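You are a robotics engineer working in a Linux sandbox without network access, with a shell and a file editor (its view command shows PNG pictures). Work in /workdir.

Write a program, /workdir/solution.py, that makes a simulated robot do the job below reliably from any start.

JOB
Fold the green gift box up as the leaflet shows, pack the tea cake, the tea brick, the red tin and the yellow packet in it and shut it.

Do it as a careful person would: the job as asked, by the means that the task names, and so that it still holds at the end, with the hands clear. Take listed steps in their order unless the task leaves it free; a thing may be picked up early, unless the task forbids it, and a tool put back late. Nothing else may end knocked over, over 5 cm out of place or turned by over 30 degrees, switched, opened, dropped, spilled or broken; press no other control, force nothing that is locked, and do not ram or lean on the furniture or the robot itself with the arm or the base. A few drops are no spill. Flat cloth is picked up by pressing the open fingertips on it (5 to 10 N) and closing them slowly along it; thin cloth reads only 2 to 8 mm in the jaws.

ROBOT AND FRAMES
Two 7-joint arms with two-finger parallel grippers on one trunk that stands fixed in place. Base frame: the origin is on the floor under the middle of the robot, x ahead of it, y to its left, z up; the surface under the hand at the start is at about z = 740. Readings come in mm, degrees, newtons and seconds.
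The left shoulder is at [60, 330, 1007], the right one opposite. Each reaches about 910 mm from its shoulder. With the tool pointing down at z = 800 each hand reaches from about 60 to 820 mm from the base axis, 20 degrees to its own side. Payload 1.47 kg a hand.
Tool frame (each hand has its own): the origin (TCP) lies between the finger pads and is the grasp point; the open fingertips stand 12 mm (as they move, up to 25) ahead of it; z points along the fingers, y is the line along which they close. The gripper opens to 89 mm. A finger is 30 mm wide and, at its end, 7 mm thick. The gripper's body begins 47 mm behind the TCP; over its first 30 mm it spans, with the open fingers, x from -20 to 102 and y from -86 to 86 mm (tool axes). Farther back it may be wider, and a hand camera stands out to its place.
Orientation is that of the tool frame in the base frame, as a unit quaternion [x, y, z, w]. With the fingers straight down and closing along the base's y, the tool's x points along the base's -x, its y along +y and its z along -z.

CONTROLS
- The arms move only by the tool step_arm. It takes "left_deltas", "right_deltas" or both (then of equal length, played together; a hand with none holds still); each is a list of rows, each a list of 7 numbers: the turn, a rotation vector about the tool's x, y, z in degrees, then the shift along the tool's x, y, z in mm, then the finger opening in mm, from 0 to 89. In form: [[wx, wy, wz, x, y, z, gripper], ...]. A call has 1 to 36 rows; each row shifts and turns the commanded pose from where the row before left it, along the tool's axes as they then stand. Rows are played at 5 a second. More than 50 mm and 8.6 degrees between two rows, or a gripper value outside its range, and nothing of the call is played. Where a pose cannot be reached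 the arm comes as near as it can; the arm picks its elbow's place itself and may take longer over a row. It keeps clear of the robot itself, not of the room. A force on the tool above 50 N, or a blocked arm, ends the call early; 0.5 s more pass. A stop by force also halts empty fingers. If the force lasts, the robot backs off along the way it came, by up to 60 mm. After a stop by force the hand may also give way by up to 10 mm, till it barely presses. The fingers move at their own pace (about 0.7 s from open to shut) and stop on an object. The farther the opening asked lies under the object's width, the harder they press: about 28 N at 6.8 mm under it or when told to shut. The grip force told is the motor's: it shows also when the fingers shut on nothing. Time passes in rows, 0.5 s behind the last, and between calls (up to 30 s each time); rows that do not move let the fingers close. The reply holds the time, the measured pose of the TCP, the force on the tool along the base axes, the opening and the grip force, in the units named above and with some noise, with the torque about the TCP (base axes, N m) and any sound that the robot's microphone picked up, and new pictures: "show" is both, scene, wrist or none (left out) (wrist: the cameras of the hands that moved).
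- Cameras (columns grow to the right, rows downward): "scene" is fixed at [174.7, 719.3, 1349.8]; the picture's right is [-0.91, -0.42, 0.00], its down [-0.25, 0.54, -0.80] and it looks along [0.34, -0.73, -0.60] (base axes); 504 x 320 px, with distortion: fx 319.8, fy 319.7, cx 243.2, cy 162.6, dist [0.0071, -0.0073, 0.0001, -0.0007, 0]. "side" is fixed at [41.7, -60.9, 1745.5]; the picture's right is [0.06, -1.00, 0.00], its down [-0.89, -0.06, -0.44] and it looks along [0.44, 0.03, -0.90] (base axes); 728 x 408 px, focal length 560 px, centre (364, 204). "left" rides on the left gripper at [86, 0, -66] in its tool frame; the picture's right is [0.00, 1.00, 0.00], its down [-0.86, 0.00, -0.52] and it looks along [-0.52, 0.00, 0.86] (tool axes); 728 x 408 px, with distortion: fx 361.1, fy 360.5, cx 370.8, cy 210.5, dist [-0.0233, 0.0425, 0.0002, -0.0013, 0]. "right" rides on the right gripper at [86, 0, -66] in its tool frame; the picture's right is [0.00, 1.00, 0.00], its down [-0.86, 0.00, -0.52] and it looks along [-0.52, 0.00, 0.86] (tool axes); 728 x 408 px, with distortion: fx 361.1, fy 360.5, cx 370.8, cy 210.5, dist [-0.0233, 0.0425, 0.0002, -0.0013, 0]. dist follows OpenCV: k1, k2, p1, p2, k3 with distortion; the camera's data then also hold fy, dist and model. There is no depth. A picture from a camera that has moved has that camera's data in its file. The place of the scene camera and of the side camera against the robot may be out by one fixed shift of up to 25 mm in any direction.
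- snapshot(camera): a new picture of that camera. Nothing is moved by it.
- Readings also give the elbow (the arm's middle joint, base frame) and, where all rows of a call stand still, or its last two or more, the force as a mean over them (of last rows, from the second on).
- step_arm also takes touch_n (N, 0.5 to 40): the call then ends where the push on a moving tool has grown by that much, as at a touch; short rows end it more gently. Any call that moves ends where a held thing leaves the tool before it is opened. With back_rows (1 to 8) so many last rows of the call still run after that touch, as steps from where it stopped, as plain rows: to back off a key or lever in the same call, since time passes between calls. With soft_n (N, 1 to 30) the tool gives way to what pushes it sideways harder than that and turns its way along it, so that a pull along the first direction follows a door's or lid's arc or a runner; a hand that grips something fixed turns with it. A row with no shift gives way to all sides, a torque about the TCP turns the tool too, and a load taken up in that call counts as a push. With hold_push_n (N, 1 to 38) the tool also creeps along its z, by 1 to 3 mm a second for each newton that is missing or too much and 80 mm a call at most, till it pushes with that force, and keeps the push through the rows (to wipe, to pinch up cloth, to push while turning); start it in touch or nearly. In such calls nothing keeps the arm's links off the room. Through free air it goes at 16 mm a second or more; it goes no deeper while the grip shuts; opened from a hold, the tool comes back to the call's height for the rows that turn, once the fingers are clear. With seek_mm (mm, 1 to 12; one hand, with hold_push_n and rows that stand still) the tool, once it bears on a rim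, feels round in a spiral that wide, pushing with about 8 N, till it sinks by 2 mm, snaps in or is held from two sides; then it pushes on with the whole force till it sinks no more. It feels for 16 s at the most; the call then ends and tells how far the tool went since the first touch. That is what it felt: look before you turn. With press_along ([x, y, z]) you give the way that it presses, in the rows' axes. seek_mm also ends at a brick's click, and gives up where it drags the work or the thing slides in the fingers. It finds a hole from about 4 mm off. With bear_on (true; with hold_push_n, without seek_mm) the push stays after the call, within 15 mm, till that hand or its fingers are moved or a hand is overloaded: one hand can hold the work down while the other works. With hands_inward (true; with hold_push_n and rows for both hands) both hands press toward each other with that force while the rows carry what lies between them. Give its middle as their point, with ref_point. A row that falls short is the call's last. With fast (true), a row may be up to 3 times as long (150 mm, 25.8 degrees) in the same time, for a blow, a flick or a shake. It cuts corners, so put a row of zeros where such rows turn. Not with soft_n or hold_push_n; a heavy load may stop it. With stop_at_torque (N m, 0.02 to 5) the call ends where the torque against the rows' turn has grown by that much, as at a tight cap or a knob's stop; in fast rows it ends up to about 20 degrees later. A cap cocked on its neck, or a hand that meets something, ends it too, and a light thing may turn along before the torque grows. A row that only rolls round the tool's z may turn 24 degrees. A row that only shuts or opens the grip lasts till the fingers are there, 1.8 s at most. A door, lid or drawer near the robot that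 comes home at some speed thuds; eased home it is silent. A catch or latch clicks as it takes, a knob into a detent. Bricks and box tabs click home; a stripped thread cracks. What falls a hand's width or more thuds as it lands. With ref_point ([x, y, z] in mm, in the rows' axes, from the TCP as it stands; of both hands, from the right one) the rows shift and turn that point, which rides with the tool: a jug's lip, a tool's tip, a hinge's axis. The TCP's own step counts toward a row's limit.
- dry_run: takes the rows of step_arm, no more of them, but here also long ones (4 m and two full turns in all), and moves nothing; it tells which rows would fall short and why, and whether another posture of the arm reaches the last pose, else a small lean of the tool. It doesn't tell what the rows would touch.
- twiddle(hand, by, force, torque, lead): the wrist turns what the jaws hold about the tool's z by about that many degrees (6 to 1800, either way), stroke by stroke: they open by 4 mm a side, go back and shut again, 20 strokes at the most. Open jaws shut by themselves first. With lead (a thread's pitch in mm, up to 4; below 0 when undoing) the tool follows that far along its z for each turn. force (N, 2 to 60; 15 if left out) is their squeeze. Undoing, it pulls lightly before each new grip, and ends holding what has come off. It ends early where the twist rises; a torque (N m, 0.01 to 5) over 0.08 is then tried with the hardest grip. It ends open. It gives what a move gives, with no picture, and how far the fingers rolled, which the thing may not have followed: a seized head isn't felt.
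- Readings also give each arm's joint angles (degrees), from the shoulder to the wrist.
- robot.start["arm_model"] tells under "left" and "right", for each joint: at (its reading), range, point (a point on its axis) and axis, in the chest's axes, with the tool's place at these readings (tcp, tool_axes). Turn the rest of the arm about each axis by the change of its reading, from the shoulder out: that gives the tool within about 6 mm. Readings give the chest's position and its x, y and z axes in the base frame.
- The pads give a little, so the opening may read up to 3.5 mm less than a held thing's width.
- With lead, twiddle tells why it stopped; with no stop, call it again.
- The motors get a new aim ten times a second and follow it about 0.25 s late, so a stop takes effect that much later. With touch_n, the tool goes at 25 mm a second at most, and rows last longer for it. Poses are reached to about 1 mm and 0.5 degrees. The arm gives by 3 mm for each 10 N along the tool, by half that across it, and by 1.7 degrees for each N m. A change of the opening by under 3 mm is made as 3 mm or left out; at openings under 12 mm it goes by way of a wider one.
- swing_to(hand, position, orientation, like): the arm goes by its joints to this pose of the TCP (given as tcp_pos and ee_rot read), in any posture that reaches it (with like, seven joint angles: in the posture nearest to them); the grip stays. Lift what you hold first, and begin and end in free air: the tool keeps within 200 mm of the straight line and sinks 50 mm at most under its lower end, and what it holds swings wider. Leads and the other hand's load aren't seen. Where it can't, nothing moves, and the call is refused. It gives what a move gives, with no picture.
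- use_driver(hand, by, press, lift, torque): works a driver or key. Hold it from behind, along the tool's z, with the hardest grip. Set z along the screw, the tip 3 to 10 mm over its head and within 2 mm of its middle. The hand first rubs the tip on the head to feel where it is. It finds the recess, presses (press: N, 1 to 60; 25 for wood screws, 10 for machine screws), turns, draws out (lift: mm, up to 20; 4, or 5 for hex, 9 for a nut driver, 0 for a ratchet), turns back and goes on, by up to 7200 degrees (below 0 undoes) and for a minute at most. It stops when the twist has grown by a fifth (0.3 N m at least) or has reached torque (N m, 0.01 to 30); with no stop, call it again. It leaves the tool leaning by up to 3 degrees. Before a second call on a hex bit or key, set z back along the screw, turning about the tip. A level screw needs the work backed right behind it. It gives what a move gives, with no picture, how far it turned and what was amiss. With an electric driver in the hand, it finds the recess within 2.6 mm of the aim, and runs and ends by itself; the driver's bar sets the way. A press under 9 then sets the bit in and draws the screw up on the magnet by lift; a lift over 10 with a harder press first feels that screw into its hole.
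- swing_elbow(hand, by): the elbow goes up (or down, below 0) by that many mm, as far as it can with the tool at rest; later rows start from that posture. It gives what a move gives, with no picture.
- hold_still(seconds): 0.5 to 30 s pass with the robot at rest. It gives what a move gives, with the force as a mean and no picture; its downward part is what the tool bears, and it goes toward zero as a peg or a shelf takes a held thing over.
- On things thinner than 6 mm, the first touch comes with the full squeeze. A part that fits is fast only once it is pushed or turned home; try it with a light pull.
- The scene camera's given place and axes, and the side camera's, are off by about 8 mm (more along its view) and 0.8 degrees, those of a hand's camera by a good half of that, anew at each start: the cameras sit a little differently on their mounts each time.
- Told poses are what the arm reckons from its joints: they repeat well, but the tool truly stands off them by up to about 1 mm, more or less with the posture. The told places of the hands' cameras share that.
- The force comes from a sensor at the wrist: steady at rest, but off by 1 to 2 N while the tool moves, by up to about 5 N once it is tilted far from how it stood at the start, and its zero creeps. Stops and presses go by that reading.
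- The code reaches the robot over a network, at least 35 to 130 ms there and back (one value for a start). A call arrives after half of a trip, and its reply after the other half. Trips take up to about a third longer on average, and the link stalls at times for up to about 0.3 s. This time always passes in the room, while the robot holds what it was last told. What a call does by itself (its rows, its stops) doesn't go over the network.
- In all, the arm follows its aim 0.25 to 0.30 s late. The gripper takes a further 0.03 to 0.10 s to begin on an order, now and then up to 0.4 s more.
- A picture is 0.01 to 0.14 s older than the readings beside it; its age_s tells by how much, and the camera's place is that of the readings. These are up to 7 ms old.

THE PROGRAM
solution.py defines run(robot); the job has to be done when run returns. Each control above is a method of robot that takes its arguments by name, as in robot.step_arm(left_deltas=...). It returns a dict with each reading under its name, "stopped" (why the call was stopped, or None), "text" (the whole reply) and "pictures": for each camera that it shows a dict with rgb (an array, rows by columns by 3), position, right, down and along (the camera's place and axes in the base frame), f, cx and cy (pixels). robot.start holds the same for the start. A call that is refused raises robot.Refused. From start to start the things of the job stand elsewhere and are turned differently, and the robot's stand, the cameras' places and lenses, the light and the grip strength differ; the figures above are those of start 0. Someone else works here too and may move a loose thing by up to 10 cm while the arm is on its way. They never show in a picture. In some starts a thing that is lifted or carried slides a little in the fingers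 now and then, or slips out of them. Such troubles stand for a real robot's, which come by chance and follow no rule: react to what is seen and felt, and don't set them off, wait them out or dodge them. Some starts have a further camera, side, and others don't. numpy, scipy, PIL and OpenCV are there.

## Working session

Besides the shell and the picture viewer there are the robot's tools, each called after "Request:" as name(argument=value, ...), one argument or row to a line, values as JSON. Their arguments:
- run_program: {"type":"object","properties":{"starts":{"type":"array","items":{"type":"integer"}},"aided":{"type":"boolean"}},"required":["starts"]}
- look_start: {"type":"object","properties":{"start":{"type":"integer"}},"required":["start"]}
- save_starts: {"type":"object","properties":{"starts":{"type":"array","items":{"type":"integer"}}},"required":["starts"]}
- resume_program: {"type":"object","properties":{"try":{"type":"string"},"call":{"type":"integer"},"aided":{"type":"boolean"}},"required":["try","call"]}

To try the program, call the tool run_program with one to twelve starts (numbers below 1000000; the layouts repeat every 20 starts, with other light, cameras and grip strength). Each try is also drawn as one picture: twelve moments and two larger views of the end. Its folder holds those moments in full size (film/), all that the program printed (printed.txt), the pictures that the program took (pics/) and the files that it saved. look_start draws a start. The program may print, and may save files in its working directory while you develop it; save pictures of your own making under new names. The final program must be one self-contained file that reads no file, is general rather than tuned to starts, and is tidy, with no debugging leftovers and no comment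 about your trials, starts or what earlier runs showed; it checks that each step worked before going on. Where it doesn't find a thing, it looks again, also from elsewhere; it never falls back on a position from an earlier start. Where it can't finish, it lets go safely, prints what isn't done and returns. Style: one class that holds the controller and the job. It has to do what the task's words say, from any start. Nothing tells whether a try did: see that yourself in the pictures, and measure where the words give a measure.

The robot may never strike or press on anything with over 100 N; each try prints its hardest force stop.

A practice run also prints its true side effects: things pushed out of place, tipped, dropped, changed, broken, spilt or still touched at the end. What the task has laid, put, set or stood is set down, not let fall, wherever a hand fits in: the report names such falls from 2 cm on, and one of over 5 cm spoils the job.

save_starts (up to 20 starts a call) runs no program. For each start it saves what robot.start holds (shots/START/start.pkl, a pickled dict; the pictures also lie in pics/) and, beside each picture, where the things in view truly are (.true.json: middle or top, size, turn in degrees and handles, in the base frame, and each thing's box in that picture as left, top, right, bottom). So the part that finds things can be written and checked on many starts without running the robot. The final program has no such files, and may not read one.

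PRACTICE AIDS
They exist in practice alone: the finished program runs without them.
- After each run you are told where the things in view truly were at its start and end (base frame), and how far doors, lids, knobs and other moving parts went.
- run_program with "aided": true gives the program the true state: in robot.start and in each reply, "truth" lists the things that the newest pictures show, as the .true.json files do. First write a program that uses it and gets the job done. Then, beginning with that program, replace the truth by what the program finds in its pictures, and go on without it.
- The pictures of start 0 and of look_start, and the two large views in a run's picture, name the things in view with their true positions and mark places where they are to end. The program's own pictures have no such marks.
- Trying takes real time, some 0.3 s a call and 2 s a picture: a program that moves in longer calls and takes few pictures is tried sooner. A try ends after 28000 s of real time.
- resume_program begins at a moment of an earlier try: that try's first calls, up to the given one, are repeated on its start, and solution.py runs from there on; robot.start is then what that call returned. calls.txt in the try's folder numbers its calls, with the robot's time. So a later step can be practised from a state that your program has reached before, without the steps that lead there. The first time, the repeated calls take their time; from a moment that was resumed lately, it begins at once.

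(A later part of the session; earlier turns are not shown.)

Request:
run_program(
  starts=[62,68,47,49,50,51],
  aided=true,
)

```text
start 62: the program ran to its end; ended at 958 s after 381 calls; force stops 0; side effects: none; picture: runs/067_start62/film.png
truly, at the start (base frame, mm): green gift box middle [430.0, -12.0, 741.0], turned -21.0 degrees; tea cake middle [576.0, 400.0, 750.0], turned 164.0 degrees; green gift box inside top [430.0, -11.0, 743.0], turned -21.0 degrees; tea brick middle [398.0, -319.0, 749.0], turned 10.0 degrees; red tin middle [366.0, 346.0, 750.0], turned -71.0 degrees; yellow packet middle [565.0, -194.0, 750.0], turned 84.0 degrees; green gift box lid flap middle [536.0, 269.0, 741.0], turned to 0.0 degrees (shut 90.0, open 0.0); green gift box lid middle [502.0, 180.0, 741.0], turned to 0.0 degrees (shut 90.0, open 0.0); green gift box front wall middle [393.0, -111.0, 741.0], turned to -0.0 degrees (shut 90.0, open 0.0); green gift box right front ear middle [495.0, -151.0, 741.0], turned to -0.0 degrees (shut 90.0, open 0.0); green gift box wall top middle [383.0, -136.0, 741.0], turned to -0.0 degrees (shut 90.0, open 0.0); green gift box left lid wing middle [409.0, 218.0, 741.0], turned to 0.0 degrees (shut 90.0, open 0.0); green gift box inner wall middle [374.0, -161.0, 741.0], turned to 0.0 degrees (shut 90.0, open 0.0); green gift box right lid wing middle [597.0, 148.0, 741.0], turned to 0.0 degrees (shut 90.0, open 0.0); green gift box right side middle [533.0, -51.0, 741.0], turned to 0.0 degrees (shut 90.0, open 0.0); green gift box left front ear middle [289.0, -74.0, 741.0], turned to -0.0 degrees (shut 90.0, open 0.0)
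truly, at the end (base frame, mm): green gift box middle [436.0, -3.0, 741.0], turned -22.0 degrees; tea cake middle [576.0, 400.0, 750.0], turned 164.0 degrees; green gift box inside top [436.0, -2.0, 743.0], turned -22.0 degrees; tea brick middle [398.0, -319.0, 749.0], turned 10.0 degrees; red tin middle [366.0, 346.0, 750.0], turned -71.0 degrees; yellow packet middle [554.0, -177.0, 750.0], turned 80.0 degrees; green gift box left lid wing middle [421.0, 227.0, 742.0], turned to 0.0 degrees (shut 90.0, open 0.0); green gift box lid flap middle [549.0, 275.0, 742.0], turned to 0.0 degrees (shut 90.0, open 0.0); green gift box lid middle [513.0, 187.0, 741.0], turned to -0.0 degrees (shut 90.0, open 0.0); green gift box inner wall middle [395.0, -104.0, 794.0], turned to 38.4 degrees (shut 90.0, open 0.0); green gift box wall top middle [390.0, -115.0, 771.0], turned to 51.7 degrees (shut 90.0, open 0.0); green gift box right front ear middle [459.0, -98.0, 765.0], turned to 89.1 degrees (shut 90.0, open 0.0); green gift box left back ear middle [409.0, 91.0, 765.0], turned to 91.7 degrees (shut 90.0, open 0.0); green gift box front wall middle [398.0, -97.0, 755.0], turned to 34.0 degrees (shut 90.0, open 0.0); green gift box right lid wing middle [607.0, 152.0, 742.0], turned to 0.0 degrees (shut 90.0, open 0.0); green gift box back wall middle [475.0, 94.0, 741.0], turned to 0.0 degrees (shut 90.0, open 0.0)
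truly, parts that move: green gift box lid flap turns from 90 (shut) to 0 (open) degrees: 0 at the start, 0 to 0 on the way, 0 at the end; green gift box lid turns from 90 (shut) to 0 (open) degrees: 0 at the start, -0.3 to 0.6 on the way, -0 at the end; green gift box front wall turns from 90 (shut) to 0 (open) degrees: -0 at the start, -0.2 to 84.7 on the way, 34 at the end; green gift box right front ear turns from 90 (shut) to 0 (open) degrees: -0 at the start, -47.3 to 154.6 on the way, 89.1 at the end; green gift box wall top turns from 90 (shut) to 0 (open) degrees: -0 at the start, -0 to 86.4 on the way, 51.7 at the end; green gift box left lid wing turns from 90 (shut) to 0 (open) degrees: 0 at the start, 0 to 0.1 on the way, 0 at the end; green gift box inner wall turns from 90 (shut) to 0 (open) degrees: 0 at the start, -2.3 to 154.8 on the way, 38.4 at the end; green gift box right lid wing turns from 90 (shut) to 0 (open) degrees: 0 at the start, 0 to 0 on the way, 0 at the end
3 -0.2 -0.4] g25.3 front=36 top=48 inner=21 rs=90 ls=91 rfe=90 lfe=90 box 434 -8 741 -22 0
  up r [  0.6 -71.2  54.4] F[ 0.1 -8.2 14.6] g33.2 front=66 top=74 inner=43 rs=92 ls=91 rfe=125 lfe=93 box 434 -8 741 -22 0
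  roll r [  1.7 -62.3  14. ] F[0.9 4.5 6.6] g34.0 front=67 top=60 inner=60 rs=92 ls=91 rfe=107 lfe=88 box 434 -8 741 -22 0
  clamp r [  1.4 -72.9   9.1] F[ 0.7  2.7 10.2] g34.8 front=52 top=56 inner=66 box 434 -8 741 -22 0
  clamp r [  0.3 -78.3   7.4] F[-0.1 -3.8 10.4] g30.4 front=31 top=61 inner=68 box 435 -8 741 -22 0
  clamp r [ -0.  -78.5   4.6] F[ 0.1 -0.4  0.4] g30.4 front=25 top=63 inner=70 box 435 -8 741 -22 0
  clamp r [  0.1 -78.    4.4] F[-0.3  0.2  1.1] g30.4 front=22 top=63 inner=70 box 435 -8 741 -22 0
Trouble while trying to lock the front wall: the inner wall sticks on the floor.
  look mis 0.005 vs truth 0.7 1.1 -0.1 vs last 3.5 -1.8 0.2 front=9/26 top=79/48 inner=19/39 rs=90/90 ls=89/91 rfe=87/90 lfe=87/90 rbe=92/91 lbe=92/92
  tea cake 0.82 [2. 6.] 
  red tin 0.87 [0. 6.] 
== lock the front wall t=847 cpu=158
pair 17 ('left', 18, 14, 44, 0, 1, 0)
  hover mis 0.007 vs truth 1.5 2.8 -0.4 vs last 0.8 1.7 -0.3
  press l [-1.9 44.   9.3] F[-2.4  8.3 35.2] g31.9 box 435 -8 741 -22 0
  hover mis 0.012 vs truth -1.6 3.0 -1.0 vs last -2.3 0.9 -0.9
  square r [   1.1 -107.1   98.3] F[-0.  -0.2  0.3] g69.9 front=26 top=48 inner=38 rs=90 ls=91 rfe=90 lfe=90 box 435 -9 741 -22 0
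  pinch r [  0.4 -93.3  45.4] F[ 0.9 -3.2  0.1] g3.2 front=82 top=11 inner=-2 rs=90 ls=91 rfe=90 lfe=90 box 434 -12 741 -22 0
  behind r [  -0.3 -155.1   53.9] F[0.4 0.2 0.2] g25.3 front=34 top=52 inner=20 rs=90 ls=91 rfe=90 lfe=90 box 434 -11 741 -22 0
  up r [  0.7 -76.5  52.8] F[ -5.1 -15.4  23.5] g34.0 front=50 top=86 inner=32 rs=90 ls=90 rfe=117 lfe=116 box 434 -11 741 -22 0
  jam r [  1.  -74.8  49.7] F[ 0.4 -0.5  3. ] g40.1 front=46 top=73 inner=49 rs=90 ls=90 rfe=90 lfe=91 box 435 -10 741 -22 0
Trouble while trying to lock the front wall: the inner wall catches on the ears.
  look mis 0.006 vs truth 0.0 0.6 0.0 vs last 0.4 4.5 0.1 front=35/34 top=25/52 inner=129/38 rs=89/90 ls=90/90 rfe=84/89 lfe=87/90 rbe=92/91 lbe=91/92
  tea cake 0.83 [2. 6.] 
  red tin 0.89 [0. 6.] 
Giving up: could not lock the front wall. Not done: lock the front wall; raise the right wing; raise the left wing; raise the tuck; turn the back ears in; pack the tea cake; pack the tea brick; pack the red tin; pack the yellow packet; lift the lid; shut the lid.
end t=958 cpu=180 11:01:15

start 68: the program ran to its end; ended at 1156 s after 478 calls; force stops 0; side effects: none; picture: runs/067_start68/film.png
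truly, at the start (base frame, mm): green gift box middle [556.0, -13.0, 741.0], turned -157.0 degrees; tea cake middle [576.0, 281.0, 750.0], turned -103.0 degrees; green gift box inside top [557.0, -15.0, 743.0], turned -157.0 degrees; tea brick middle [406.0, -433.0, 749.0], turned 12.0 degrees; red tin middle [492.0, 455.0, 750.0], turned -151.0 degrees; yellow packet middle [382.0, -152.0, 750.0], turned 114.0 degrees; green gift box right back ear middle [496.0, -153.0, 741.0], turned to 0.0 degrees (shut 90.0, open 0.0); green gift box inner wall middle [494.0, 133.0, 741.0], turned to 0.0 degrees (shut 90.0, open 0.0); green gift box wall top middle [504.0, 108.0, 741.0], turned to -0.0 degrees (shut 90.0, open 0.0); green gift box right side middle [455.0, -56.0, 741.0], turned to 0.0 degrees (shut 90.0, open 0.0); green gift box front wall middle [515.0, 84.0, 741.0], turned to -0.0 degrees (shut 90.0, open 0.0); green gift box right front ear middle [413.0, 42.0, 741.0], turned to -0.0 degrees (shut 90.0, open 0.0); green gift box right lid wing middle [546.0, -244.0, 741.0], turned to 0.0 degrees (shut 90.0, open 0.0); green gift box back wall middle [598.0, -110.0, 741.0], turned to -0.0 degrees (shut 90.0, open 0.0); green gift box left front ear middle [615.0, 129.0, 741.0], turned to -0.0 degrees (shut 90.0, open 0.0); green gift box lid middle [637.0, -202.0, 741.0], turned to 0.0 degrees (shut 90.0, open 0.0)
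truly, at the end (base frame, mm): green gift box middle [514.0, -44.0, 741.0], turned -155.0 degrees; tea cake middle [576.0, 281.0, 750.0], turned -103.0 degrees; green gift box inside top [515.0, -46.0, 743.0], turned -155.0 degrees; tea brick middle [406.0, -433.0, 749.0], turned 12.0 degrees; red tin middle [492.0, 455.0, 750.0], turned -151.0 degrees; yellow packet middle [369.0, -241.0, 750.0], turned 110.0 degrees; green gift box right lid wing middle [512.0, -275.0, 742.0], turned to 0.2 degrees (shut 90.0, open 0.0); green gift box lid flap middle [642.0, -317.0, 742.0], turned to 0.2 degrees (shut 90.0, open 0.0); green gift box lid middle [601.0, -230.0, 742.0], turned to -0.2 degrees (shut 90.0, open 0.0); green gift box right back ear middle [490.0, -138.0, 766.0], turned to 98.2 degrees (shut 90.0, open 0.0); green gift box back wall middle [559.0, -140.0, 742.0], turned to 0.1 degrees (shut 90.0, open 0.0); green gift box right side middle [435.0, -81.0, 765.0], turned to 86.5 degrees (shut 90.0, open 0.0); green gift box inner wall middle [462.0, 67.0, 777.0], turned to 92.5 degrees (shut 90.0, open 0.0); green gift box left lid wing middle [693.0, -191.0, 742.0], turned to 0.2 degrees (shut 90.0, open 0.0); green gift box left back ear middle [601.0, -86.0, 765.0], turned to 97.8 degrees (shut 90.0, open 0.0); green gift box left front ear middle [533.0, 52.0, 765.0], turned to 89.0 degrees (shut 90.0, open 0.0)
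truly, parts that move: green gift box right back ear turns from 90 (shut) to 0 (open) degrees: 0 at the start, -65.5 to 169.1 on the way, 98.2 at the end; green gift box inner wall turns from 90 (shut) to 0 (open) degrees: 0 at the start, 0 to 155 on the way, 92.5 at the end; green gift box wall top turns from 90 (shut) to 0 (open) degrees: -0 at the start, -0.2 to 25.1 on the way, 10.5 at the end; green gift box right side turns from 90 (shut) to 0 (open) degrees: 0 at the start, 0 to 156.7 on the way, 86.5 at the end; green gift box front wall turns from 90 (shut) to 0 (open) degrees: -0 at the start, -0.2 to 39 on the way, 14.6 at the end; green gift box right front ear turns from 90 (shut) to 0 (open) degrees: -0 at the start, -65.5 to 151.6 on the way, 87.8 at the end; green gift box right lid wing turns from 90 (shut) to 0 (open) degrees: 0 at the start, 0 to 0.2 on the way, 0.2 at the end; green gift box back wall turns from 90 (shut) to 0 (open) degrees: -0 at the start, -0.8 to 0.4 on the way, 0.1 at the end
ront=35 top=11 inner=87 rs=90 ls=89 rfe=88 lfe=89 box 513 -39 741 -155 0
  behind l [  -0.1 -152.7   56.2] F[0.  0.3 0.3] g25.7 front=9 top=8 inner=92 rs=90 ls=89 rfe=88 lfe=89 box 513 -39 741 -155 0
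  up l [ -0.2 -69.9  49.5] F[ 0.1 -0.3  0.2] g32.3 front=9 top=8 inner=92 rs=90 ls=89 rfe=88 lfe=89 box 513 -39 741 -155 0
  roll l [ -0.2 -67.8   9.8] F[ 0.   0.1 -0.2] g30.4 front=9 top=8 inner=92 rs=90 ls=89 rfe=88 lfe=89 box 513 -38 741 -155 0
  clamp l [ -0.4 -77.8   4.9] F[0.3 0.2 0.2] g0.0 front=9 top=8 inner=92 box 513 -38 741 -155 0
  no press l [  3.2 -83.9  34.7] F[ 0.5 -0.2  0.2] g0.0 box 513 -38 741 -155 0
Trouble while trying to lock the front wall: the box is not under the hand as it should be.
  look mis 0.005 vs truth 0.6 0.6 0.1 vs last 3.2 -3.9 -0.1 front=-1/9 top=-3/8 inner=109/92 rs=89/90 ls=90/89 rfe=86/88 lfe=88/89 rbe=98/98 lbe=98/98
== lock the front wall t=1032 cpu=194
pair 17 ('right', 18, 14, 44, 0, 1, 0)
  hover mis 0.004 vs truth -0.4 -3.4 0.4 vs last -1.0 -4.0 0.3
  press r [ 1.5 43.5  8.3] F[ 0.2  8.2 33.8] g31.7 box 512 -38 741 -155 0
  hover mis 0.010 vs truth -0.2 1.4 0.4 vs last 0.2 4.8 -0.0
  square l [   0.2 -114.3   97.9] F[-0.4  0.2  0.2] g70.0 front=9 top=8 inner=92 rs=90 ls=89 rfe=88 lfe=89 box 512 -37 741 -155 0
  pinch l [ -1.6 -96.   48.9] F[ -0.6 -11.1   7.1] g16.5 front=34 top=10 inner=84 rs=89 ls=89 rfe=88 lfe=89 box 517 -44 741 -155 0
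  behind l [  -0.1 -153.2   55.2] F[-0.2  0.1  0.3] g25.1 front=10 top=7 inner=92 rs=89 ls=89 rfe=88 lfe=89 box 516 -43 741 -155 0
  up l [ -0.2 -70.3  49.9] F[-0.5 -0.3  0.7] g32.0 front=16 top=11 inner=120 rs=89 ls=89 rfe=88 lfe=89 box 516 -43 741 -155 0
  roll l [  0.5 -66.7  10.3] F[1.3 0.6 3.5] g30.0 front=5 top=20 inner=154 rs=89 ls=89 rfe=88 lfe=89 box 516 -43 741 -155 0
  clamp l [ -0.6 -77.8   5.8] F[-0.5  0.6  4. ] g0.0 front=3 top=25 inner=154 box 516 -43 741 -155 0
  no press l [  2.9 -84.2  33.9] F[ 0.1 -0.2  0. ] g0.0 box 516 -43 741 -155 0
Trouble while trying to lock the front wall: the box is not under the hand as it should be.
  look mis 0.004 vs truth 0.8 0.4 -0.1 vs last 3.0 -7.0 -0.5 front=7/15 top=-3/10 inner=113/92 rs=85/86 ls=90/89 rfe=86/88 lfe=87/89 rbe=99/98 lbe=98/98
Giving up: could not lock the front wall. Not done: lock the front wall; raise the right wing; raise the left wing; raise the tuck; turn the back ears in; pack the tea cake; pack the tea brick; pack the red tin; pack the yellow packet; lift the lid; shut the lid.
end t=1156 cpu=215 11:03:56

start 47: the program ran to its end; ended at 1427 s after 610 calls; force stops 0; side effects: none; picture: runs/067_start47/film.png
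truly, at the start (base frame, mm): green gift box middle [527.0, 160.0, 741.0], turned 169.0 degrees; tea cake middle [485.0, 462.0, 750.0], turned -17.0 degrees; green gift box inside top [526.0, 159.0, 743.0], turned 169.0 degrees; tea brick middle [686.0, -163.0, 749.0], turned 86.0 degrees; red tin middle [594.0, 413.0, 750.0], turned 107.0 degrees; yellow packet middle [327.0, -131.0, 750.0], turned 113.0 degrees; green gift box lid middle [487.0, -41.0, 741.0], turned to 0.0 degrees (shut 90.0, open 0.0); green gift box lid flap middle [468.0, -135.0, 741.0], turned to 0.0 degrees (shut 90.0, open 0.0); green gift box left lid wing middle [584.0, -64.0, 741.0], turned to 0.0 degrees (shut 90.0, open 0.0); green gift box right front ear middle [440.0, 287.0, 741.0], turned to -0.0 degrees (shut 90.0, open 0.0); green gift box right lid wing middle [388.0, -25.0, 741.0], turned to 0.0 degrees (shut 90.0, open 0.0); green gift box back wall middle [506.0, 57.0, 741.0], turned to -0.0 degrees (shut 90.0, open 0.0); green gift box wall top middle [552.0, 290.0, 741.0], turned to -0.0 degrees (shut 90.0, open 0.0); green gift box inner wall middle [557.0, 316.0, 741.0], turned to 0.0 degrees (shut 90.0, open 0.0); green gift box front wall middle [547.0, 264.0, 741.0], turned to -0.0 degrees (shut 90.0, open 0.0); green gift box right side middle [419.0, 182.0, 741.0], turned to 0.0 degrees (shut 90.0, open 0.0)
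truly, at the end (base frame, mm): green gift box middle [527.0, 193.0, 741.0], turned 180.0 degrees; tea cake middle [565.0, 228.0, 753.0], turned 15.0 degrees; green gift box inside top [527.0, 192.0, 743.0], turned 180.0 degrees; tea brick middle [491.0, 226.0, 752.0], turned 90.0 degrees; red tin middle [563.0, 158.0, 753.0], turned -74.0 degrees; yellow packet middle [491.0, 158.0, 753.0], turned 180.0 degrees; green gift box wall top middle [528.0, 272.0, 789.0], turned to 84.2 degrees (shut 90.0, open 0.0); green gift box right front ear middle [470.0, 272.0, 766.0], turned to 89.6 degrees (shut 90.0, open 0.0); green gift box front wall middle [528.0, 275.0, 765.0], turned to 89.4 degrees (shut 90.0, open 0.0); green gift box inner wall middle [528.0, 268.0, 766.0], turned to 94.9 degrees (shut 90.0, open 0.0); green gift box right side middle [440.0, 194.0, 765.0], turned to 88.9 degrees (shut 90.0, open 0.0); green gift box left side middle [614.0, 193.0, 765.0], turned to 88.9 degrees (shut 90.0, open 0.0); green gift box right back ear middle [466.0, 118.0, 765.0], turned to 94.5 degrees (shut 90.0, open 0.0); green gift box right lid wing middle [441.0, 54.0, 851.0], turned to 78.0 degrees (shut 90.0, open 0.0); green gift box lid flap middle [526.0, 18.0, 917.0], turned to 85.3 degrees (shut 90.0, open 0.0); green gift box left back ear middle [587.0, 116.0, 765.0], turned to 91.6 degrees (shut 90.0, open 0.0)
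truly, parts that move: green gift box lid turns from 90 (shut) to 0 (open) degrees: 0 at the start, -1.2 to 42 on the way, 19.1 at the end; green gift box lid flap turns from 90 (shut) to 0 (open) degrees: 0 at the start, 0 to 144.2 on the way, 85.3 at the end; green gift box left lid wing turns from 90 (shut) to 0 (open) degrees: 0 at the start, 0 to 142.2 on the way, 83.9 at the end; green gift box right front ear turns from 90 (shut) to 0 (open) degrees: -0 at the start, -35.9 to 150.7 on the way, 89.6 at the end; green gift box right lid wing turns from 90 (shut) to 0 (open) degrees: 0 at the start, 0 to 136.2 on the way, 78 at the end; green gift box back wall turns from 90 (shut) to 0 (open) degrees: -0 at the start, -0.6 to 90.7 on the way, 81.3 at the end; green gift box wall top turns from 90 (shut) to 0 (open) degrees: -0 at the start, -0 to 97.7 on the way, 84.2 at the end; green gift box inner wall turns from 90 (shut) to 0 (open) degrees: 0 at the start, 0 to 108.5 on the way, 94.9 at the end
0/89 top=87/84 inner=93/95 back=39/91 lid=22/19 tuck=84/85 rs=90/89 ls=90/89 rfe=90/90 lfe=90/90 rbe=96/95 lbe=91/92 rw=75/79 lw=88/84
== shut the lid t=1274 cpu=190
pair -6 ('left', 22, -9, 63, 0, 0, 0)
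  hover mis 0.003 vs truth 0.3 1.4 -0.3 vs last -1.9 -0.7 -0.3
  press l [  1.  -85.9  46.2] F[ 1.1 -0.  17.1] g36.7 box 527 186 741 180 0
  hover mis 0.014 vs truth 3.1 5.1 -0.9 vs last 0.9 2.9 -0.9
CUT ['each, approached as far as the arm can: row 24 (row 24: the arm is stretched; short by 4.0 mm and 0.0 degrees)'] None
  spread r [-69.1  34.7  36.4] F[ 2.8 -0.7 -0.1] g0.0 rs=89 ls=89 box 527 186 741 180 0
CUT ['reach, approached as far as the arm can: row 3 (row 3: the arm is stretched; short by 12.0 mm and 0.0 degrees)'] None
plan left 22 False 4
CUT ['reach, approached as far as the arm can: row 1 (row 1: the arm is stretched; short by 19.0 mm and 0.0 degrees)'] None
searches 4
  look mis 0.021 vs truth 1.8 1.4 -0.2 vs last -0.3 -0.8 -0.2 front=90/89 top=87/84 inner=93/95 back=40/41 lid=20/19 tuck=85/85 rs=90/89 ls=90/89 rfe=90/90 lfe=90/90 rbe=100/95 lbe=92/92 rw=77/79 lw=84/84
pair 21 ('left', 22, 20, 23, 0, 0, 0)
  hover mis 0.003 vs truth 0.6 1.2 -0.4 vs last -1.2 -0.2 -0.2
  press l [  1.5 -85.5  46.7] F[ 1.8 -1.5 19.4] g36.7 box 527 186 741 180 0
  hover mis 0.004 vs truth 2.6 0.3 -0.2 vs last 0.8 -1.2 0.0
  caught r [ -1.5  15.7 127.8] F[0.5 3.1 1.4] g35.2 back=91 lid=42 tuck=85 rw=78 lw=84 box 528 187 743 -180 1
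Trouble while trying to shut the lid: the lid's wings catch on the sides.
  look mis 0.008 vs truth 2.0 2.4 0.2 vs last 0.1 8.0 0.5 front=90/89 top=87/84 inner=93/95 back=37/91 lid=25/19 tuck=81/85 rs=90/89 ls=90/89 rfe=90/90 lfe=90/90 rbe=96/95 lbe=90/92 rw=75/78 lw=87/84
== shut the lid t=1394 cpu=238
pair -99 None
Trouble while trying to shut the lid: the arms don't reach the places for the next step together.
  look mis 0.008 vs truth 2.1 2.1 -0.0 vs last 0.2 -0.3 -0.2 front=90/89 top=87/84 inner=93/95 back=38/91 lid=24/19 tuck=82/85 rs=90/89 ls=90/89 rfe=90/90 lfe=90/90 rbe=93/95 lbe=91/92 rw=75/78 lw=87/84
== shut the lid t=1404 cpu=245
pair -99 None
Trouble while trying to shut the lid: the arms don't reach the places for the next step together.
  look mis 0.008 vs truth 2.2 2.0 0.0 vs last 0.0 -0.1 0.0 front=90/89 top=87/84 inner=93/95 back=37/91 lid=25/19 tuck=82/85 rs=90/89 ls=90/89 rfe=90/90 lfe=90/90 rbe=93/95 lbe=91/92 rw=75/78 lw=86/84
Giving up: could not shut the lid. Not done: shut the lid.
end t=1427 cpu=252 11:07:20

start 49: the program ran to its end; ended at 1267 s after 558 calls; force stops 0; side effects: none; picture: runs/067_start49/film.png
truly, at the start (base frame, mm): green gift box middle [487.0, 138.0, 741.0], turned 172.0 degrees; tea cake middle [585.0, 487.0, 750.0], turned 109.0 degrees; green gift box inside top [487.0, 136.0, 743.0], turned 172.0 degrees; tea brick middle [709.0, -243.0, 749.0], turned -151.0 degrees; red tin middle [487.0, 417.0, 750.0], turned -170.0 degrees; yellow packet middle [540.0, -285.0, 750.0], turned 57.0 degrees; green gift box lid middle [458.0, -65.0, 741.0], turned to -0.0 degrees (shut 90.0, open 0.0); green gift box lid flap middle [445.0, -160.0, 741.0], turned to 0.0 degrees (shut 90.0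, open 0.0); green gift box right lid wing middle [359.0, -54.0, 741.0], turned to 0.0 degrees (shut 90.0, open 0.0); green gift box left lid wing middle [557.0, -82.0, 741.0], turned to 0.0 degrees (shut 90.0, open 0.0); green gift box back wall middle [472.0, 34.0, 741.0], turned to -0.0 degrees (shut 90.0, open 0.0); green gift box right back ear middle [363.0, 50.0, 741.0], turned to 0.0 degrees (shut 90.0, open 0.0); green gift box left back ear middle [581.0, 19.0, 741.0], turned to 0.0 degrees (shut 90.0, open 0.0); green gift box right front ear middle [393.0, 260.0, 741.0], turned to -0.0 degrees (shut 90.0, open 0.0); green gift box inner wall middle [509.0, 295.0, 741.0], turned to 0.0 degrees (shut 90.0, open 0.0); green gift box wall top middle [505.0, 269.0, 741.0], turned to -0.0 degrees (shut 90.0, open 0.0)
truly, at the end (base frame, mm): green gift box middle [518.0, 136.0, 741.0], turned 171.0 degrees; green gift box right front ear middle [474.0, 223.0, 765.0], turned to 89.6 degrees (shut 90.0, open 0.0); green gift box wall top middle [531.0, 214.0, 789.0], turned to 87.3 degrees (shut 90.0, open 0.0); green gift box front wall middle [531.0, 217.0, 765.0], turned to 89.4 degrees (shut 90.0, open 0.0); green gift box inner wall middle [530.0, 210.0, 766.0], turned to 91.8 degrees (shut 90.0, open 0.0); green gift box lid flap middle [530.0, 207.0, 766.0], turned to 89.7 degrees (shut 90.0, open 0.0); green gift box right lid wing middle [436.0, 148.0, 769.0], turned to 87.7 degrees (shut 90.0, open 0.0); green gift box right side middle [432.0, 150.0, 765.0], turned to 89.3 degrees (shut 90.0, open 0.0); green gift box lid middle [517.0, 132.0, 787.0], turned to 90.7 degrees (shut 90.0, open 0.0); green gift box left side middle [604.0, 122.0, 765.0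], turned to 89.3 degrees (shut 90.0, open 0.0); green gift box back wall middle [505.0, 56.0, 765.0], turned to 90.5 degrees (shut 90.0, open 0.0)
truly, parts that move: green gift box lid turns from 90 (shut) to 0 (open) degrees: -0 at the start, -0.6 to 90.7 on the way, 90.7 at the end; green gift box lid flap turns from 90 (shut) to 0 (open) degrees: 0 at the start, 0 to 145.1 on the way, 89.7 at the end; green gift box right lid wing turns from 90 (shut) to 0 (open) degrees: 0 at the start, 0 to 139.1 on the way, 87.7 at the end; green gift box left lid wing turns from 90 (shut) to 0 (open) degrees: 0 at the start, 0 to 145.6 on the way, 87.7 at the end; green gift box back wall turns from 90 (shut) to 0 (open) degrees: -0 at the start, -0.3 to 90.6 on the way, 90.5 at the end; green gift box right back ear turns from 90 (shut) to 0 (open) degrees: 0 at the start, -35.6 to 158.2 on the way, 92.2 at the end; green gift box left back ear turns from 90 (shut) to 0 (open) degrees: 0 at the start, -46.7 to 152.9 on the way, 90 at the end; green gift box right front ear turns from 90 (shut) to 0 (open) degrees: -0 at the start, -35.7 to 152.1 on the way, 89.6 at the end
 170 0
  down r [38.1 38.6  5.1] F[-0.   0.1  0.6] g49.6 box 516 136 741 170 0
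  look mis 0.004 vs truth 0.9 0.9 0.0 vs last 0.2 0.1 -0.0 front=90/89 top=87/87 inner=93/92 tuck=87/86 rs=90/89 ls=90/89 rfe=90/90 lfe=90/90 rbe=93/92 lbe=91/90 rw=81/82 lw=87/86
== lift the lid t=1086 cpu=161
pair 25 ('left', 22, 21, 43, 0, 0, 0)
  hover mis 0.001 vs truth 0.6 -0.1 -0.3 vs last -0.3 -0.9 -0.3
  press l [  0.8 -85.2  47.1] F[ 0.8  0.8 16.5] g36.4 box 516 136 741 170 0
  hover mis 0.001 vs truth -0.6 0.8 0.2 vs last -1.6 -0.1 0.2
  pinch r [ 82.7 213.7  19.8] F[ 0.7 -0.4  0.1] g2.8 l [  0.7 -85.6  46.9] F[ 0.7 -0.5 15.1] g36.4 lid=0 tuck=86 box 516 136 741 170 0
  lift r [ 82.7 133.9 124.2] F[0.5 2.7 0. ] g3.2 l [  0.8 -86.7  46.4] F[-0.2 -1.2 13.8] g36.4 lid=3 tuck=86 box 516 136 742 170 0
  look mis 0.004 vs truth 1.4 0.2 0.0 vs last 0.4 0.3 0.0 front=90/89 top=87/87 inner=93/92 back=24/0 lid=-4/-0 tuck=85/86 rs=90/89 ls=90/89 rfe=90/90 lfe=90/90 rbe=93/92 lbe=90/90 rw=80/82 lw=87/86
== shut the lid t=1131 cpu=170
pair 28 ('left', 22, 24, 63, 0, 0, 0)
  hover mis 0.001 vs truth 1.3 -0.8 -0.2 vs last -0.1 -1.0 -0.2
  press l [  1.5 -85.3  47.1] F[ 1.3  0.3 16.5] g36.8 box 516 137 741 170 0
  hover mis 0.006 vs truth -0.7 -0.3 -0.2 vs last -1.1 -0.5 -0.2
  spread r [-58.4  35.4  35.6] F[-0.2  0.1  0.1] g0.0 rs=89 ls=89 box 518 136 741 171 0
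  look mis 0.004 vs truth 0.7 1.1 -0.4 vs last 1.3 -0.1 0.6 front=90/89 top=87/87 inner=93/92 back=22/22 lid=-1/-1 tuck=85/86 rs=90/89 ls=90/89 rfe=90/90 lfe=90/90 rbe=93/92 lbe=90/90 rw=80/82 lw=88/86
pair 28 ('left', 22, 22, 68, 0, 0, 0)
  hover mis 0.001 vs truth 0.3 -0.0 -0.8 vs last -0.4 -1.2 -0.4
  press l [  1.  -84.8  47.1] F[ 0.8  0.5 16.5] g36.8 box 518 136 741 171 0
  hover mis 0.023 vs truth -2.1 1.3 0.3 vs last -2.8 0.2 0.7
  push r [  0.8 -10.6  93.4] F[-0.2  1.   0.9] g36.0 back=90 lid=65 tuck=86 box 518 136 741 171 0
  tuck r [  1.  -20.   70.4] F[-0.5  1.2  1.9] g36.0 l [  0.6 -85.8  49.5] F[ 2.  -2.  17.7] g36.8 lid=81 tuck=97 box 518 136 741 171 0
  press r [  0.6 -22.5  55.7] F[-0.   0.3  2.5] g36.4 lid=90 tuck=90 box 518 136 741 171 0
  free r [  1.3 -22.7  93.7] F[-0.1 -0.2 -0.3] g36.0 lid=91 tuck=90 rw=88 lw=88 rs=89 box 518 136 741 171 0
  look mis 0.005 vs truth 0.6 -0.1 -0.8 vs last -0.1 -1.2 -0.4 front=90/89 top=87/87 inner=93/92 back=91/90 lid=90/91 tuck=88/90 rs=90/89 ls=90/89 rfe=90/90 lfe=90/90 rbe=87/92 lbe=90/90 rw=87/88 lw=88/88
The box is folded, packed and shut.
end t=1267 cpu=187 11:04:34

start 50: the program ran to its end; ended at 1261 s after 563 calls; force stops 0; side effects: none; picture: runs/067_start50/film.png
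truly, at the start (base frame, mm): green gift box middle [506.0, 77.0, 741.0], turned 174.0 degrees; tea cake middle [635.0, 419.0, 750.0], turned -40.0 degrees; green gift box inside top [506.0, 75.0, 743.0], turned 174.0 degrees; tea brick middle [616.0, -298.0, 749.0], turned -143.0 degrees; red tin middle [544.0, 364.0, 750.0], turned 26.0 degrees; yellow packet middle [414.0, -298.0, 750.0], turned 106.0 degrees; green gift box lid middle [484.0, -127.0, 741.0], turned to 0.0 degrees (shut 90.0, open 0.0); green gift box right lid wing middle [384.0, -120.0, 741.0], turned to 0.0 degrees (shut 90.0, open 0.0); green gift box back wall middle [495.0, -28.0, 741.0], turned to -0.0 degrees (shut 90.0, open 0.0); green gift box right back ear middle [385.0, -16.0, 741.0], turned to 0.0 degrees (shut 90.0, open 0.0); green gift box lid flap middle [474.0, -222.0, 741.0], turned to 0.0 degrees (shut 90.0, open 0.0); green gift box left lid wing middle [583.0, -141.0, 741.0], turned to 0.0 degrees (shut 90.0, open 0.0); green gift box left back ear middle [604.0, -39.0, 741.0], turned to 0.0 degrees (shut 90.0, open 0.0); green gift box right side middle [396.0, 88.0, 741.0], turned to 0.0 degrees (shut 90.0, open 0.0); green gift box left side middle [615.0, 65.0, 741.0], turned to 0.0 degrees (shut 90.0, open 0.0); green gift box right front ear middle [408.0, 195.0, 741.0], turned to -0.0 degrees (shut 90.0, open 0.0)
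truly, at the end (base frame, mm): green gift box middle [503.0, 76.0, 741.0], turned 179.0 degrees; green gift box wall top middle [504.0, 155.0, 789.0], turned to 87.8 degrees (shut 90.0, open 0.0); green gift box front wall middle [505.0, 158.0, 765.0], turned to 89.4 degrees (shut 90.0, open 0.0); green gift box lid flap middle [504.0, 148.0, 769.0], turned to 91.1 degrees (shut 90.0, open 0.0); green gift box inner wall middle [504.0, 151.0, 766.0], turned to 91.3 degrees (shut 90.0, open 0.0); green gift box right lid wing middle [420.0, 77.0, 770.0], turned to 87.6 degrees (shut 90.0, open 0.0); green gift box lid middle [503.0, 72.0, 788.0], turned to 89.3 degrees (shut 90.0, open 0.0); green gift box right side middle [416.0, 78.0, 765.0], turned to 89.1 degrees (shut 90.0, open 0.0); green gift box left lid wing middle [585.0, 73.0, 770.0], turned to 87.6 degrees (shut 90.0, open 0.0); green gift box left side middle [590.0, 74.0, 765.0], turned to 89.1 degrees (shut 90.0, open 0.0)
truly, parts that move: green gift box lid turns from 90 (shut) to 0 (open) degrees: 0 at the start, -1 to 89.3 on the way, 89.3 at the end; green gift box right lid wing turns from 90 (shut) to 0 (open) degrees: 0 at the start, 0 to 140.9 on the way, 87.6 at the end; green gift box back wall turns from 90 (shut) to 0 (open) degrees: -0 at the start, -0.6 to 90.8 on the way, 90.8 at the end; green gift box right back ear turns from 90 (shut) to 0 (open) degrees: 0 at the start, -45.4 to 164.2 on the way, 96.8 at the end; green gift box lid flap turns from 90 (shut) to 0 (open) degrees: 0 at the start, 0 to 145.2 on the way, 91.1 at the end; green gift box left lid wing turns from 90 (shut) to 0 (open) degrees: 0 at the start, 0 to 142.7 on the way, 87.6 at the end; green gift box left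 back ear turns from 90 (shut) to 0 (open) degrees: 0 at the start, -56.3 to 172 on the way, 102.1 at the end; green gift box right side turns from 90 (shut) to 0 (open) degrees: 0 at the start, 0 to 150.9 on the way, 89.1 at the end
 g49.6 box 499 77 741 177 0
  down r [36.1 37.9  9. ] F[-0.1 -0.7  0.2] g49.6 box 499 77 741 177 0
  look mis 0.004 vs truth 1.3 3.9 0.3 vs last -0.2 0.2 0.1 front=90/89 top=87/88 inner=93/92 tuck=82/86 rs=90/90 ls=90/89 rfe=90/90 lfe=90/90 rbe=95/97 lbe=101/102 rw=82/83 lw=85/84
== lift the lid t=1083 cpu=158
pair 28 ('left', 24, 24, 39, 0, 0, 0)
  hover mis 0.006 vs truth 0.0 1.9 0.2 vs last -1.3 -2.0 -0.1
  press l [  1.5 -86.   46.3] F[ 1.  -0.1 17.4] g37.2 box 499 77 741 177 0
  hover mis 0.001 vs truth 3.4 1.2 0.1 vs last 2.1 -2.7 -0.2
  pinch r [ 82.9 213.8  19. ] F[2.1 0.6 0.3] g2.8 l [  1.1 -86.3  45.9] F[ 1.3 -1.1 17.3] g37.6 lid=-0 tuck=86 box 499 77 741 177 0
  lift r [ 83.  134.7 124.3] F[ 1.9  3.2 -0.6] g2.8 l [  1.3 -87.2  45.7] F[ 0.2 -0.5 16.7] g37.2 lid=2 tuck=86 box 499 77 743 177 1
  look mis 0.004 vs truth 2.2 2.1 0.4 vs last 0.9 -1.8 0.1 front=90/89 top=87/88 inner=93/92 back=18/-0 lid=4/-1 tuck=83/86 rs=90/90 ls=90/89 rfe=90/90 lfe=90/90 rbe=98/97 lbe=103/102 rw=83/83 lw=82/84
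== shut the lid t=1125 cpu=166
pair 28 ('left', 22, 24, 63, 0, 0, 0)
  hover mis 0.002 vs truth 0.9 0.6 0.2 vs last -1.2 -1.5 -0.2
  press l [  1.2 -86.1  46.8] F[ 1.7 -0.6 16.8] g36.4 box 499 77 741 177 0
  hover mis 0.010 vs truth 3.3 3.0 0.3 vs last 1.1 0.9 -0.1
  spread r [-59.1  35.1  36.2] F[-0.3  0.2 -0.5] g0.0 rs=89 ls=89 box 502 76 741 179 0
  look mis 0.004 vs truth 2.3 2.6 -0.2 vs last 3.1 -0.5 1.4 front=90/89 top=87/88 inner=93/92 back=18/22 lid=3/-1 tuck=84/86 rs=90/89 ls=90/89 rfe=90/90 lfe=90/90 rbe=97/97 lbe=103/102 rw=83/83 lw=83/84
pair 28 ('left', 22, 22, 68, 0, 0, 0)
  hover mis 0.003 vs truth 1.0 1.2 -0.3 vs last -1.3 -1.5 -0.2
  press l [  1.3 -86.   46.7] F[ 2.4 -0.7 17.3] g36.8 box 502 76 741 179 0
  hover mis 0.034 vs truth 1.2 4.3 -0.7 vs last -0.1 1.7 -0.6
  push r [-1.4 -9.6 97.1] F[0.2 1.5 1.1] g36.0 back=91 lid=63 tuck=86 box 503 76 741 179 0
  tuck r [ -1.7 -19.8  73.4] F[0.  0.  0.3] g36.0 l [  1.2 -86.1  49.6] F[ 2.  -2.8 20. ] g37.2 lid=79 tuck=98 box 503 76 741 179 0
  press r [ -2.2 -21.8  58. ] F[-1.   0.8  1.8] g36.4 lid=89 tuck=91 box 503 76 741 179 0
  free r [ -1.7 -22.3  97.3] F[-0.2 -0.   0.6] g36.0 lid=89 tuck=91 rw=88 lw=88 ls=89 box 503 76 741 179 0
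  look mis 0.007 vs truth 1.2 1.8 -0.2 vs last -0.0 -0.9 -0.1 front=90/89 top=87/88 inner=93/91 back=91/91 lid=110/89 tuck=88/91 rs=90/89 ls=90/89 rfe=90/90 lfe=90/90 rbe=97/97 lbe=105/102 rw=91/88 lw=88/88
The box is folded, packed and shut.
end t=1261 cpu=184 11:04:46

start 51: the program ran to its end; ended at 1074 s after 426 calls; force stops 0; side effects: none; picture: runs/067_start51/film.png
truly, at the start (base frame, mm): green gift box middle [640.0, 15.0, 741.0], turned -173.0 degrees; tea cake middle [526.0, 300.0, 750.0], turned 72.0 degrees; green gift box inside top [640.0, 13.0, 743.0], turned -173.0 degrees; tea brick middle [518.0, -480.0, 749.0], turned 9.0 degrees; red tin middle [731.0, 247.0, 750.0], turned 117.0 degrees; yellow packet middle [468.0, -387.0, 750.0], turned 143.0 degrees; green gift box right front ear middle [518.0, 108.0, 741.0], turned to -0.0 degrees (shut 90.0, open 0.0); green gift box right side middle [531.0, 2.0, 741.0], turned to 0.0 degrees (shut 90.0, open 0.0); green gift box wall top middle [624.0, 146.0, 741.0], turned to -0.0 degrees (shut 90.0, open 0.0); green gift box front wall middle [627.0, 120.0, 741.0], turned to -0.0 degrees (shut 90.0, open 0.0); green gift box inner wall middle [621.0, 173.0, 741.0], turned to 0.0 degrees (shut 90.0, open 0.0); green gift box right lid wing middle [566.0, -204.0, 741.0], turned to 0.0 degrees (shut 90.0, open 0.0); green gift box right back ear middle [544.0, -102.0, 741.0], turned to 0.0 degrees (shut 90.0, open 0.0); green gift box lid middle [665.0, -189.0, 741.0], turned to 0.0 degrees (shut 90.0, open 0.0); green gift box back wall middle [653.0, -89.0, 741.0], turned to -0.0 degrees (shut 90.0, open 0.0); green gift box left front ear middle [736.0, 135.0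, 741.0], turned to -0.0 degrees (shut 90.0, open 0.0)
truly, at the end (base frame, mm): green gift box middle [524.0, 25.0, 741.0], turned -173.0 degrees; tea cake middle [526.0, 300.0, 750.0], turned 72.0 degrees; green gift box inside top [524.0, 24.0, 743.0], turned -173.0 degrees; tea brick middle [518.0, -480.0, 749.0], turned 9.0 degrees; red tin middle [731.0, 247.0, 750.0], turned 117.0 degrees; yellow packet middle [468.0, -387.0, 750.0], turned 143.0 degrees; green gift box lid flap middle [559.0, -273.0, 742.0], turned to 0.4 degrees (shut 90.0, open 0.0); green gift box right lid wing middle [448.0, -193.0, 742.0], turned to 0.4 degrees (shut 90.0, open 0.0); green gift box wall top middle [511.0, 135.0, 782.0], turned to 43.8 degrees (shut 90.0, open 0.0); green gift box inner wall middle [513.0, 118.0, 801.0], turned to 41.4 degrees (shut 90.0, open 0.0); green gift box lid middle [548.0, -179.0, 742.0], turned to -0.3 degrees (shut 90.0, open 0.0); green gift box front wall middle [513.0, 121.0, 760.0], turned to 51.4 degrees (shut 90.0, open 0.0); green gift box right front ear middle [457.0, 97.0, 766.0], turned to 89.0 degrees (shut 90.0, open 0.0); green gift box left front ear middle [571.0, 110.0, 765.0], turned to 88.5 degrees (shut 90.0, open 0.0); green gift box left lid wing middle [647.0, -170.0, 742.0], turned to 0.2 degrees (shut 90.0, open 0.0); green gift box right back ear middle [472.0, -59.0, 766.0], turned to 90.1 degrees (shut 90.0, open 0.0)
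truly, parts that move: green gift box right front ear turns from 90 (shut) to 0 (open) degrees: -0 at the start, -52.3 to 155.2 on the way, 89 at the end; green gift box right side turns from 90 (shut) to 0 (open) degrees: 0 at the start, 0 to 152.7 on the way, 88.2 at the end; green gift box wall top turns from 90 (shut) to 0 (open) degrees: -0 at the start, -0 to 81.3 on the way, 43.8 at the end; green gift box front wall turns from 90 (shut) to 0 (open) degrees: -0 at the start, -0.1 to 90.5 on the way, 51.4 at the end; green gift box inner wall turns from 90 (shut) to 0 (open) degrees: 0 at the start, -7.5 to 154.9 on the way, 41.4 at the end; green gift box right lid wing turns from 90 (shut) to 0 (open) degrees: 0 at the start, 0 to 0.7 on the way, 0.4 at the end; green gift box right back ear turns from 90 (shut) to 0 (open) degrees: 0 at the start, -52.2 to 158 on the way, 90.1 at the end; green gift box lid turns from 90 (shut) to 0 (open) degrees: 0 at the start, -0.3 to 0.4 on the way, -0.3 at the end
box 526 13 741 -173 0
  clamp l [ -2.  -71.6  11.2] F[-0.5  4.5  8.2] g33.2 front=54 top=55 inner=68 box 526 13 741 -173 0
  clamp l [ -1.5 -79.3   8.9] F[ 0.6 -3.6  7.1] g30.4 front=37 top=54 inner=73 box 526 13 741 -173 0
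  clamp l [ -0.3 -78.7   5.1] F[-1.1 -2.6  1.6] g30.4 front=31 top=55 inner=77 box 526 12 741 -173 0
  clamp l [ -0.2 -78.2   4.7] F[0.3 0.3 1.2] g30.4 front=26 top=55 inner=77 box 526 12 741 -173 0
Trouble while trying to lock the front wall: the inner wall sticks on the floor.
  look mis 0.005 vs truth 0.4 -0.3 -0.3 vs last -1.3 1.6 0.2 front=14/29 top=78/42 inner=13/41 rs=89/90 ls=92/91 rfe=88/90 lfe=88/88 rbe=91/91 lbe=92/91
== lock the front wall t=928 cpu=177
pair 17 ('right', 17, 14, 44, 0, 1, 0)
  hover mis 0.014 vs truth -0.5 -1.7 0.0 vs last -0.9 -1.4 0.3
  press r [ 1.6 44.3  9. ] F[ 1.6  8.9 33. ] g31.9 box 525 12 741 -173 0
  hover mis 0.013 vs truth 1.9 -0.6 0.3 vs last 1.5 0.7 0.6
  square l [   0.2 -105.    98.2] F[-0.2 -0.7  0.5] g70.1 front=29 top=42 inner=41 rs=90 ls=91 rfe=90 lfe=88 box 525 13 741 -173 0
  pinch l [ -0.8 -92.1  48.1] F[ 1.2 -2.8  1.6] g3.7 front=81 top=17 inner=-8 rs=90 ls=91 rfe=90 lfe=89 box 525 16 741 -173 0
  behind l [  -0.6 -153.3   54.9] F[-0.1 -0.1  0.2] g25.1 front=36 top=40 inner=20 rs=90 ls=91 rfe=90 lfe=88 box 525 14 741 -173 0
  up l [ -2.6 -73.2  56.2] F[ 2.6 -6.6 12.1] g32.9 front=62 top=66 inner=53 rs=90 ls=91 rfe=99 lfe=88 box 525 14 741 -173 0
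  roll l [ -1.2 -62.2  17.2] F[ 1.7  3.7 11.2] g34.1 front=86 top=65 inner=79 rs=91 ls=91 rfe=89 lfe=89 box 525 14 741 -173 0
  clamp l [ -1.4 -62.3  16.5] F[ 0.3 16.7 15.4] g32.9 front=86 top=68 inner=78 box 525 14 741 -173 0
  clamp l [ -0.3 -69.4  12.4] F[ 3.3  6.9 13.1] g33.5 front=89 top=81 inner=85 box 525 14 741 -173 0
  clamp l [ -1.8 -80.2   9.6] F[ 5.4 -2.6 12.1] g30.1 front=89 top=74 inner=98 box 524 22 741 -173 0
  clamp l [ -0.  -81.1  10. ] F[ 5.6 -4.3 13.6] g30.4 front=90 top=70 inner=104 box 524 27 741 -173 0
Trouble while trying to lock the front wall: the inner wall sticks on the floor.
  look mis 0.004 vs truth 0.1 -0.0 -0.6 vs last -1.3 13.3 -0.3 front=48/51 top=76/44 inner=13/41 rs=87/88 ls=92/91 rfe=86/89 lfe=85/88 rbe=91/90 lbe=92/91
Giving up: could not lock the front wall. Not done: lock the front wall; raise the right wing; raise the left wing; raise the tuck; turn the back ears in; pack the tea cake; pack the tea brick; pack the red tin; pack the yellow packet; lift the lid; shut the lid.
end t=1074 cpu=199 11:02:47
```

```bash
cd /workdir; ls; ls src w bak; wc -l src/*; ls runs | tail -20
```

```text
__pycache__
bak
mk.sh
pics
runs
shots
solution.py
src
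start0
w
bak:
full_0820.py
full_0920.py
full_1045.py
src_041
src_042
src_043
src_0724
src_1000

src:
00_head.py
05_dev.py
10_const.py
12_model.py
20_arm.py
24_vision.py
25_see.py
28_hold.py
30_fold.py
40_pack.py
50_shut.py
60_job.py
90_dev.py

w:
a.png
avg.pkl
b.png
c.png
cal.pkl
cal2.pkl
data.py
e1.py
e10.py
e11.py
e12.py
e13.py
e14.py
e15.py
e16.py
e17.py
e18.py
e19.py
e2.py
e20.py
e21.py
e22.py
e3.py
e4.py
e5.py
e6.py
e7.py
e8.py
e9.py
ed.py
edges.pkl
fake.py
fitc.py
full.py
g1.py
kin0.py
ld.py
leaflets.pkl
lefts.png
lg.sh
lib0.py
lib1.py
mont.py
o.png
o1.txt
o2.txt
r1.py
r2.py
r3.py
res.py
resume.py
rights.png
scenes.png
sides.png
state_0259.3.pkl
t.py
t1.py
t2.py
t3.py
t4.py
t5.py
t6.py
v1.py
v2.py
v3.py
v4.py
v5.py
views.pkl
vis.py
x1.py
   64 src/00_head.py
   22 src/05_dev.py
   20 src/10_const.py
  122 src/12_model.py
  361 src/20_arm.py
  164 src/24_vision.py
  167 src/25_see.py
  114 src/28_hold.py
  242 src/30_fold.py
  102 src/40_pack.py
  105 src/50_shut.py
   72 src/60_job.py
   24 src/90_dev.py
 1579 total
057_start41
057_start46
058_start46
059_start46
060_start46
061_start46
062_start42
062_start43
062_start45
062_start48
063_start43
064_start43
065_start43
066_start43
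067_start47
067_start49
067_start50
067_start51
067_start62
067_start68
```

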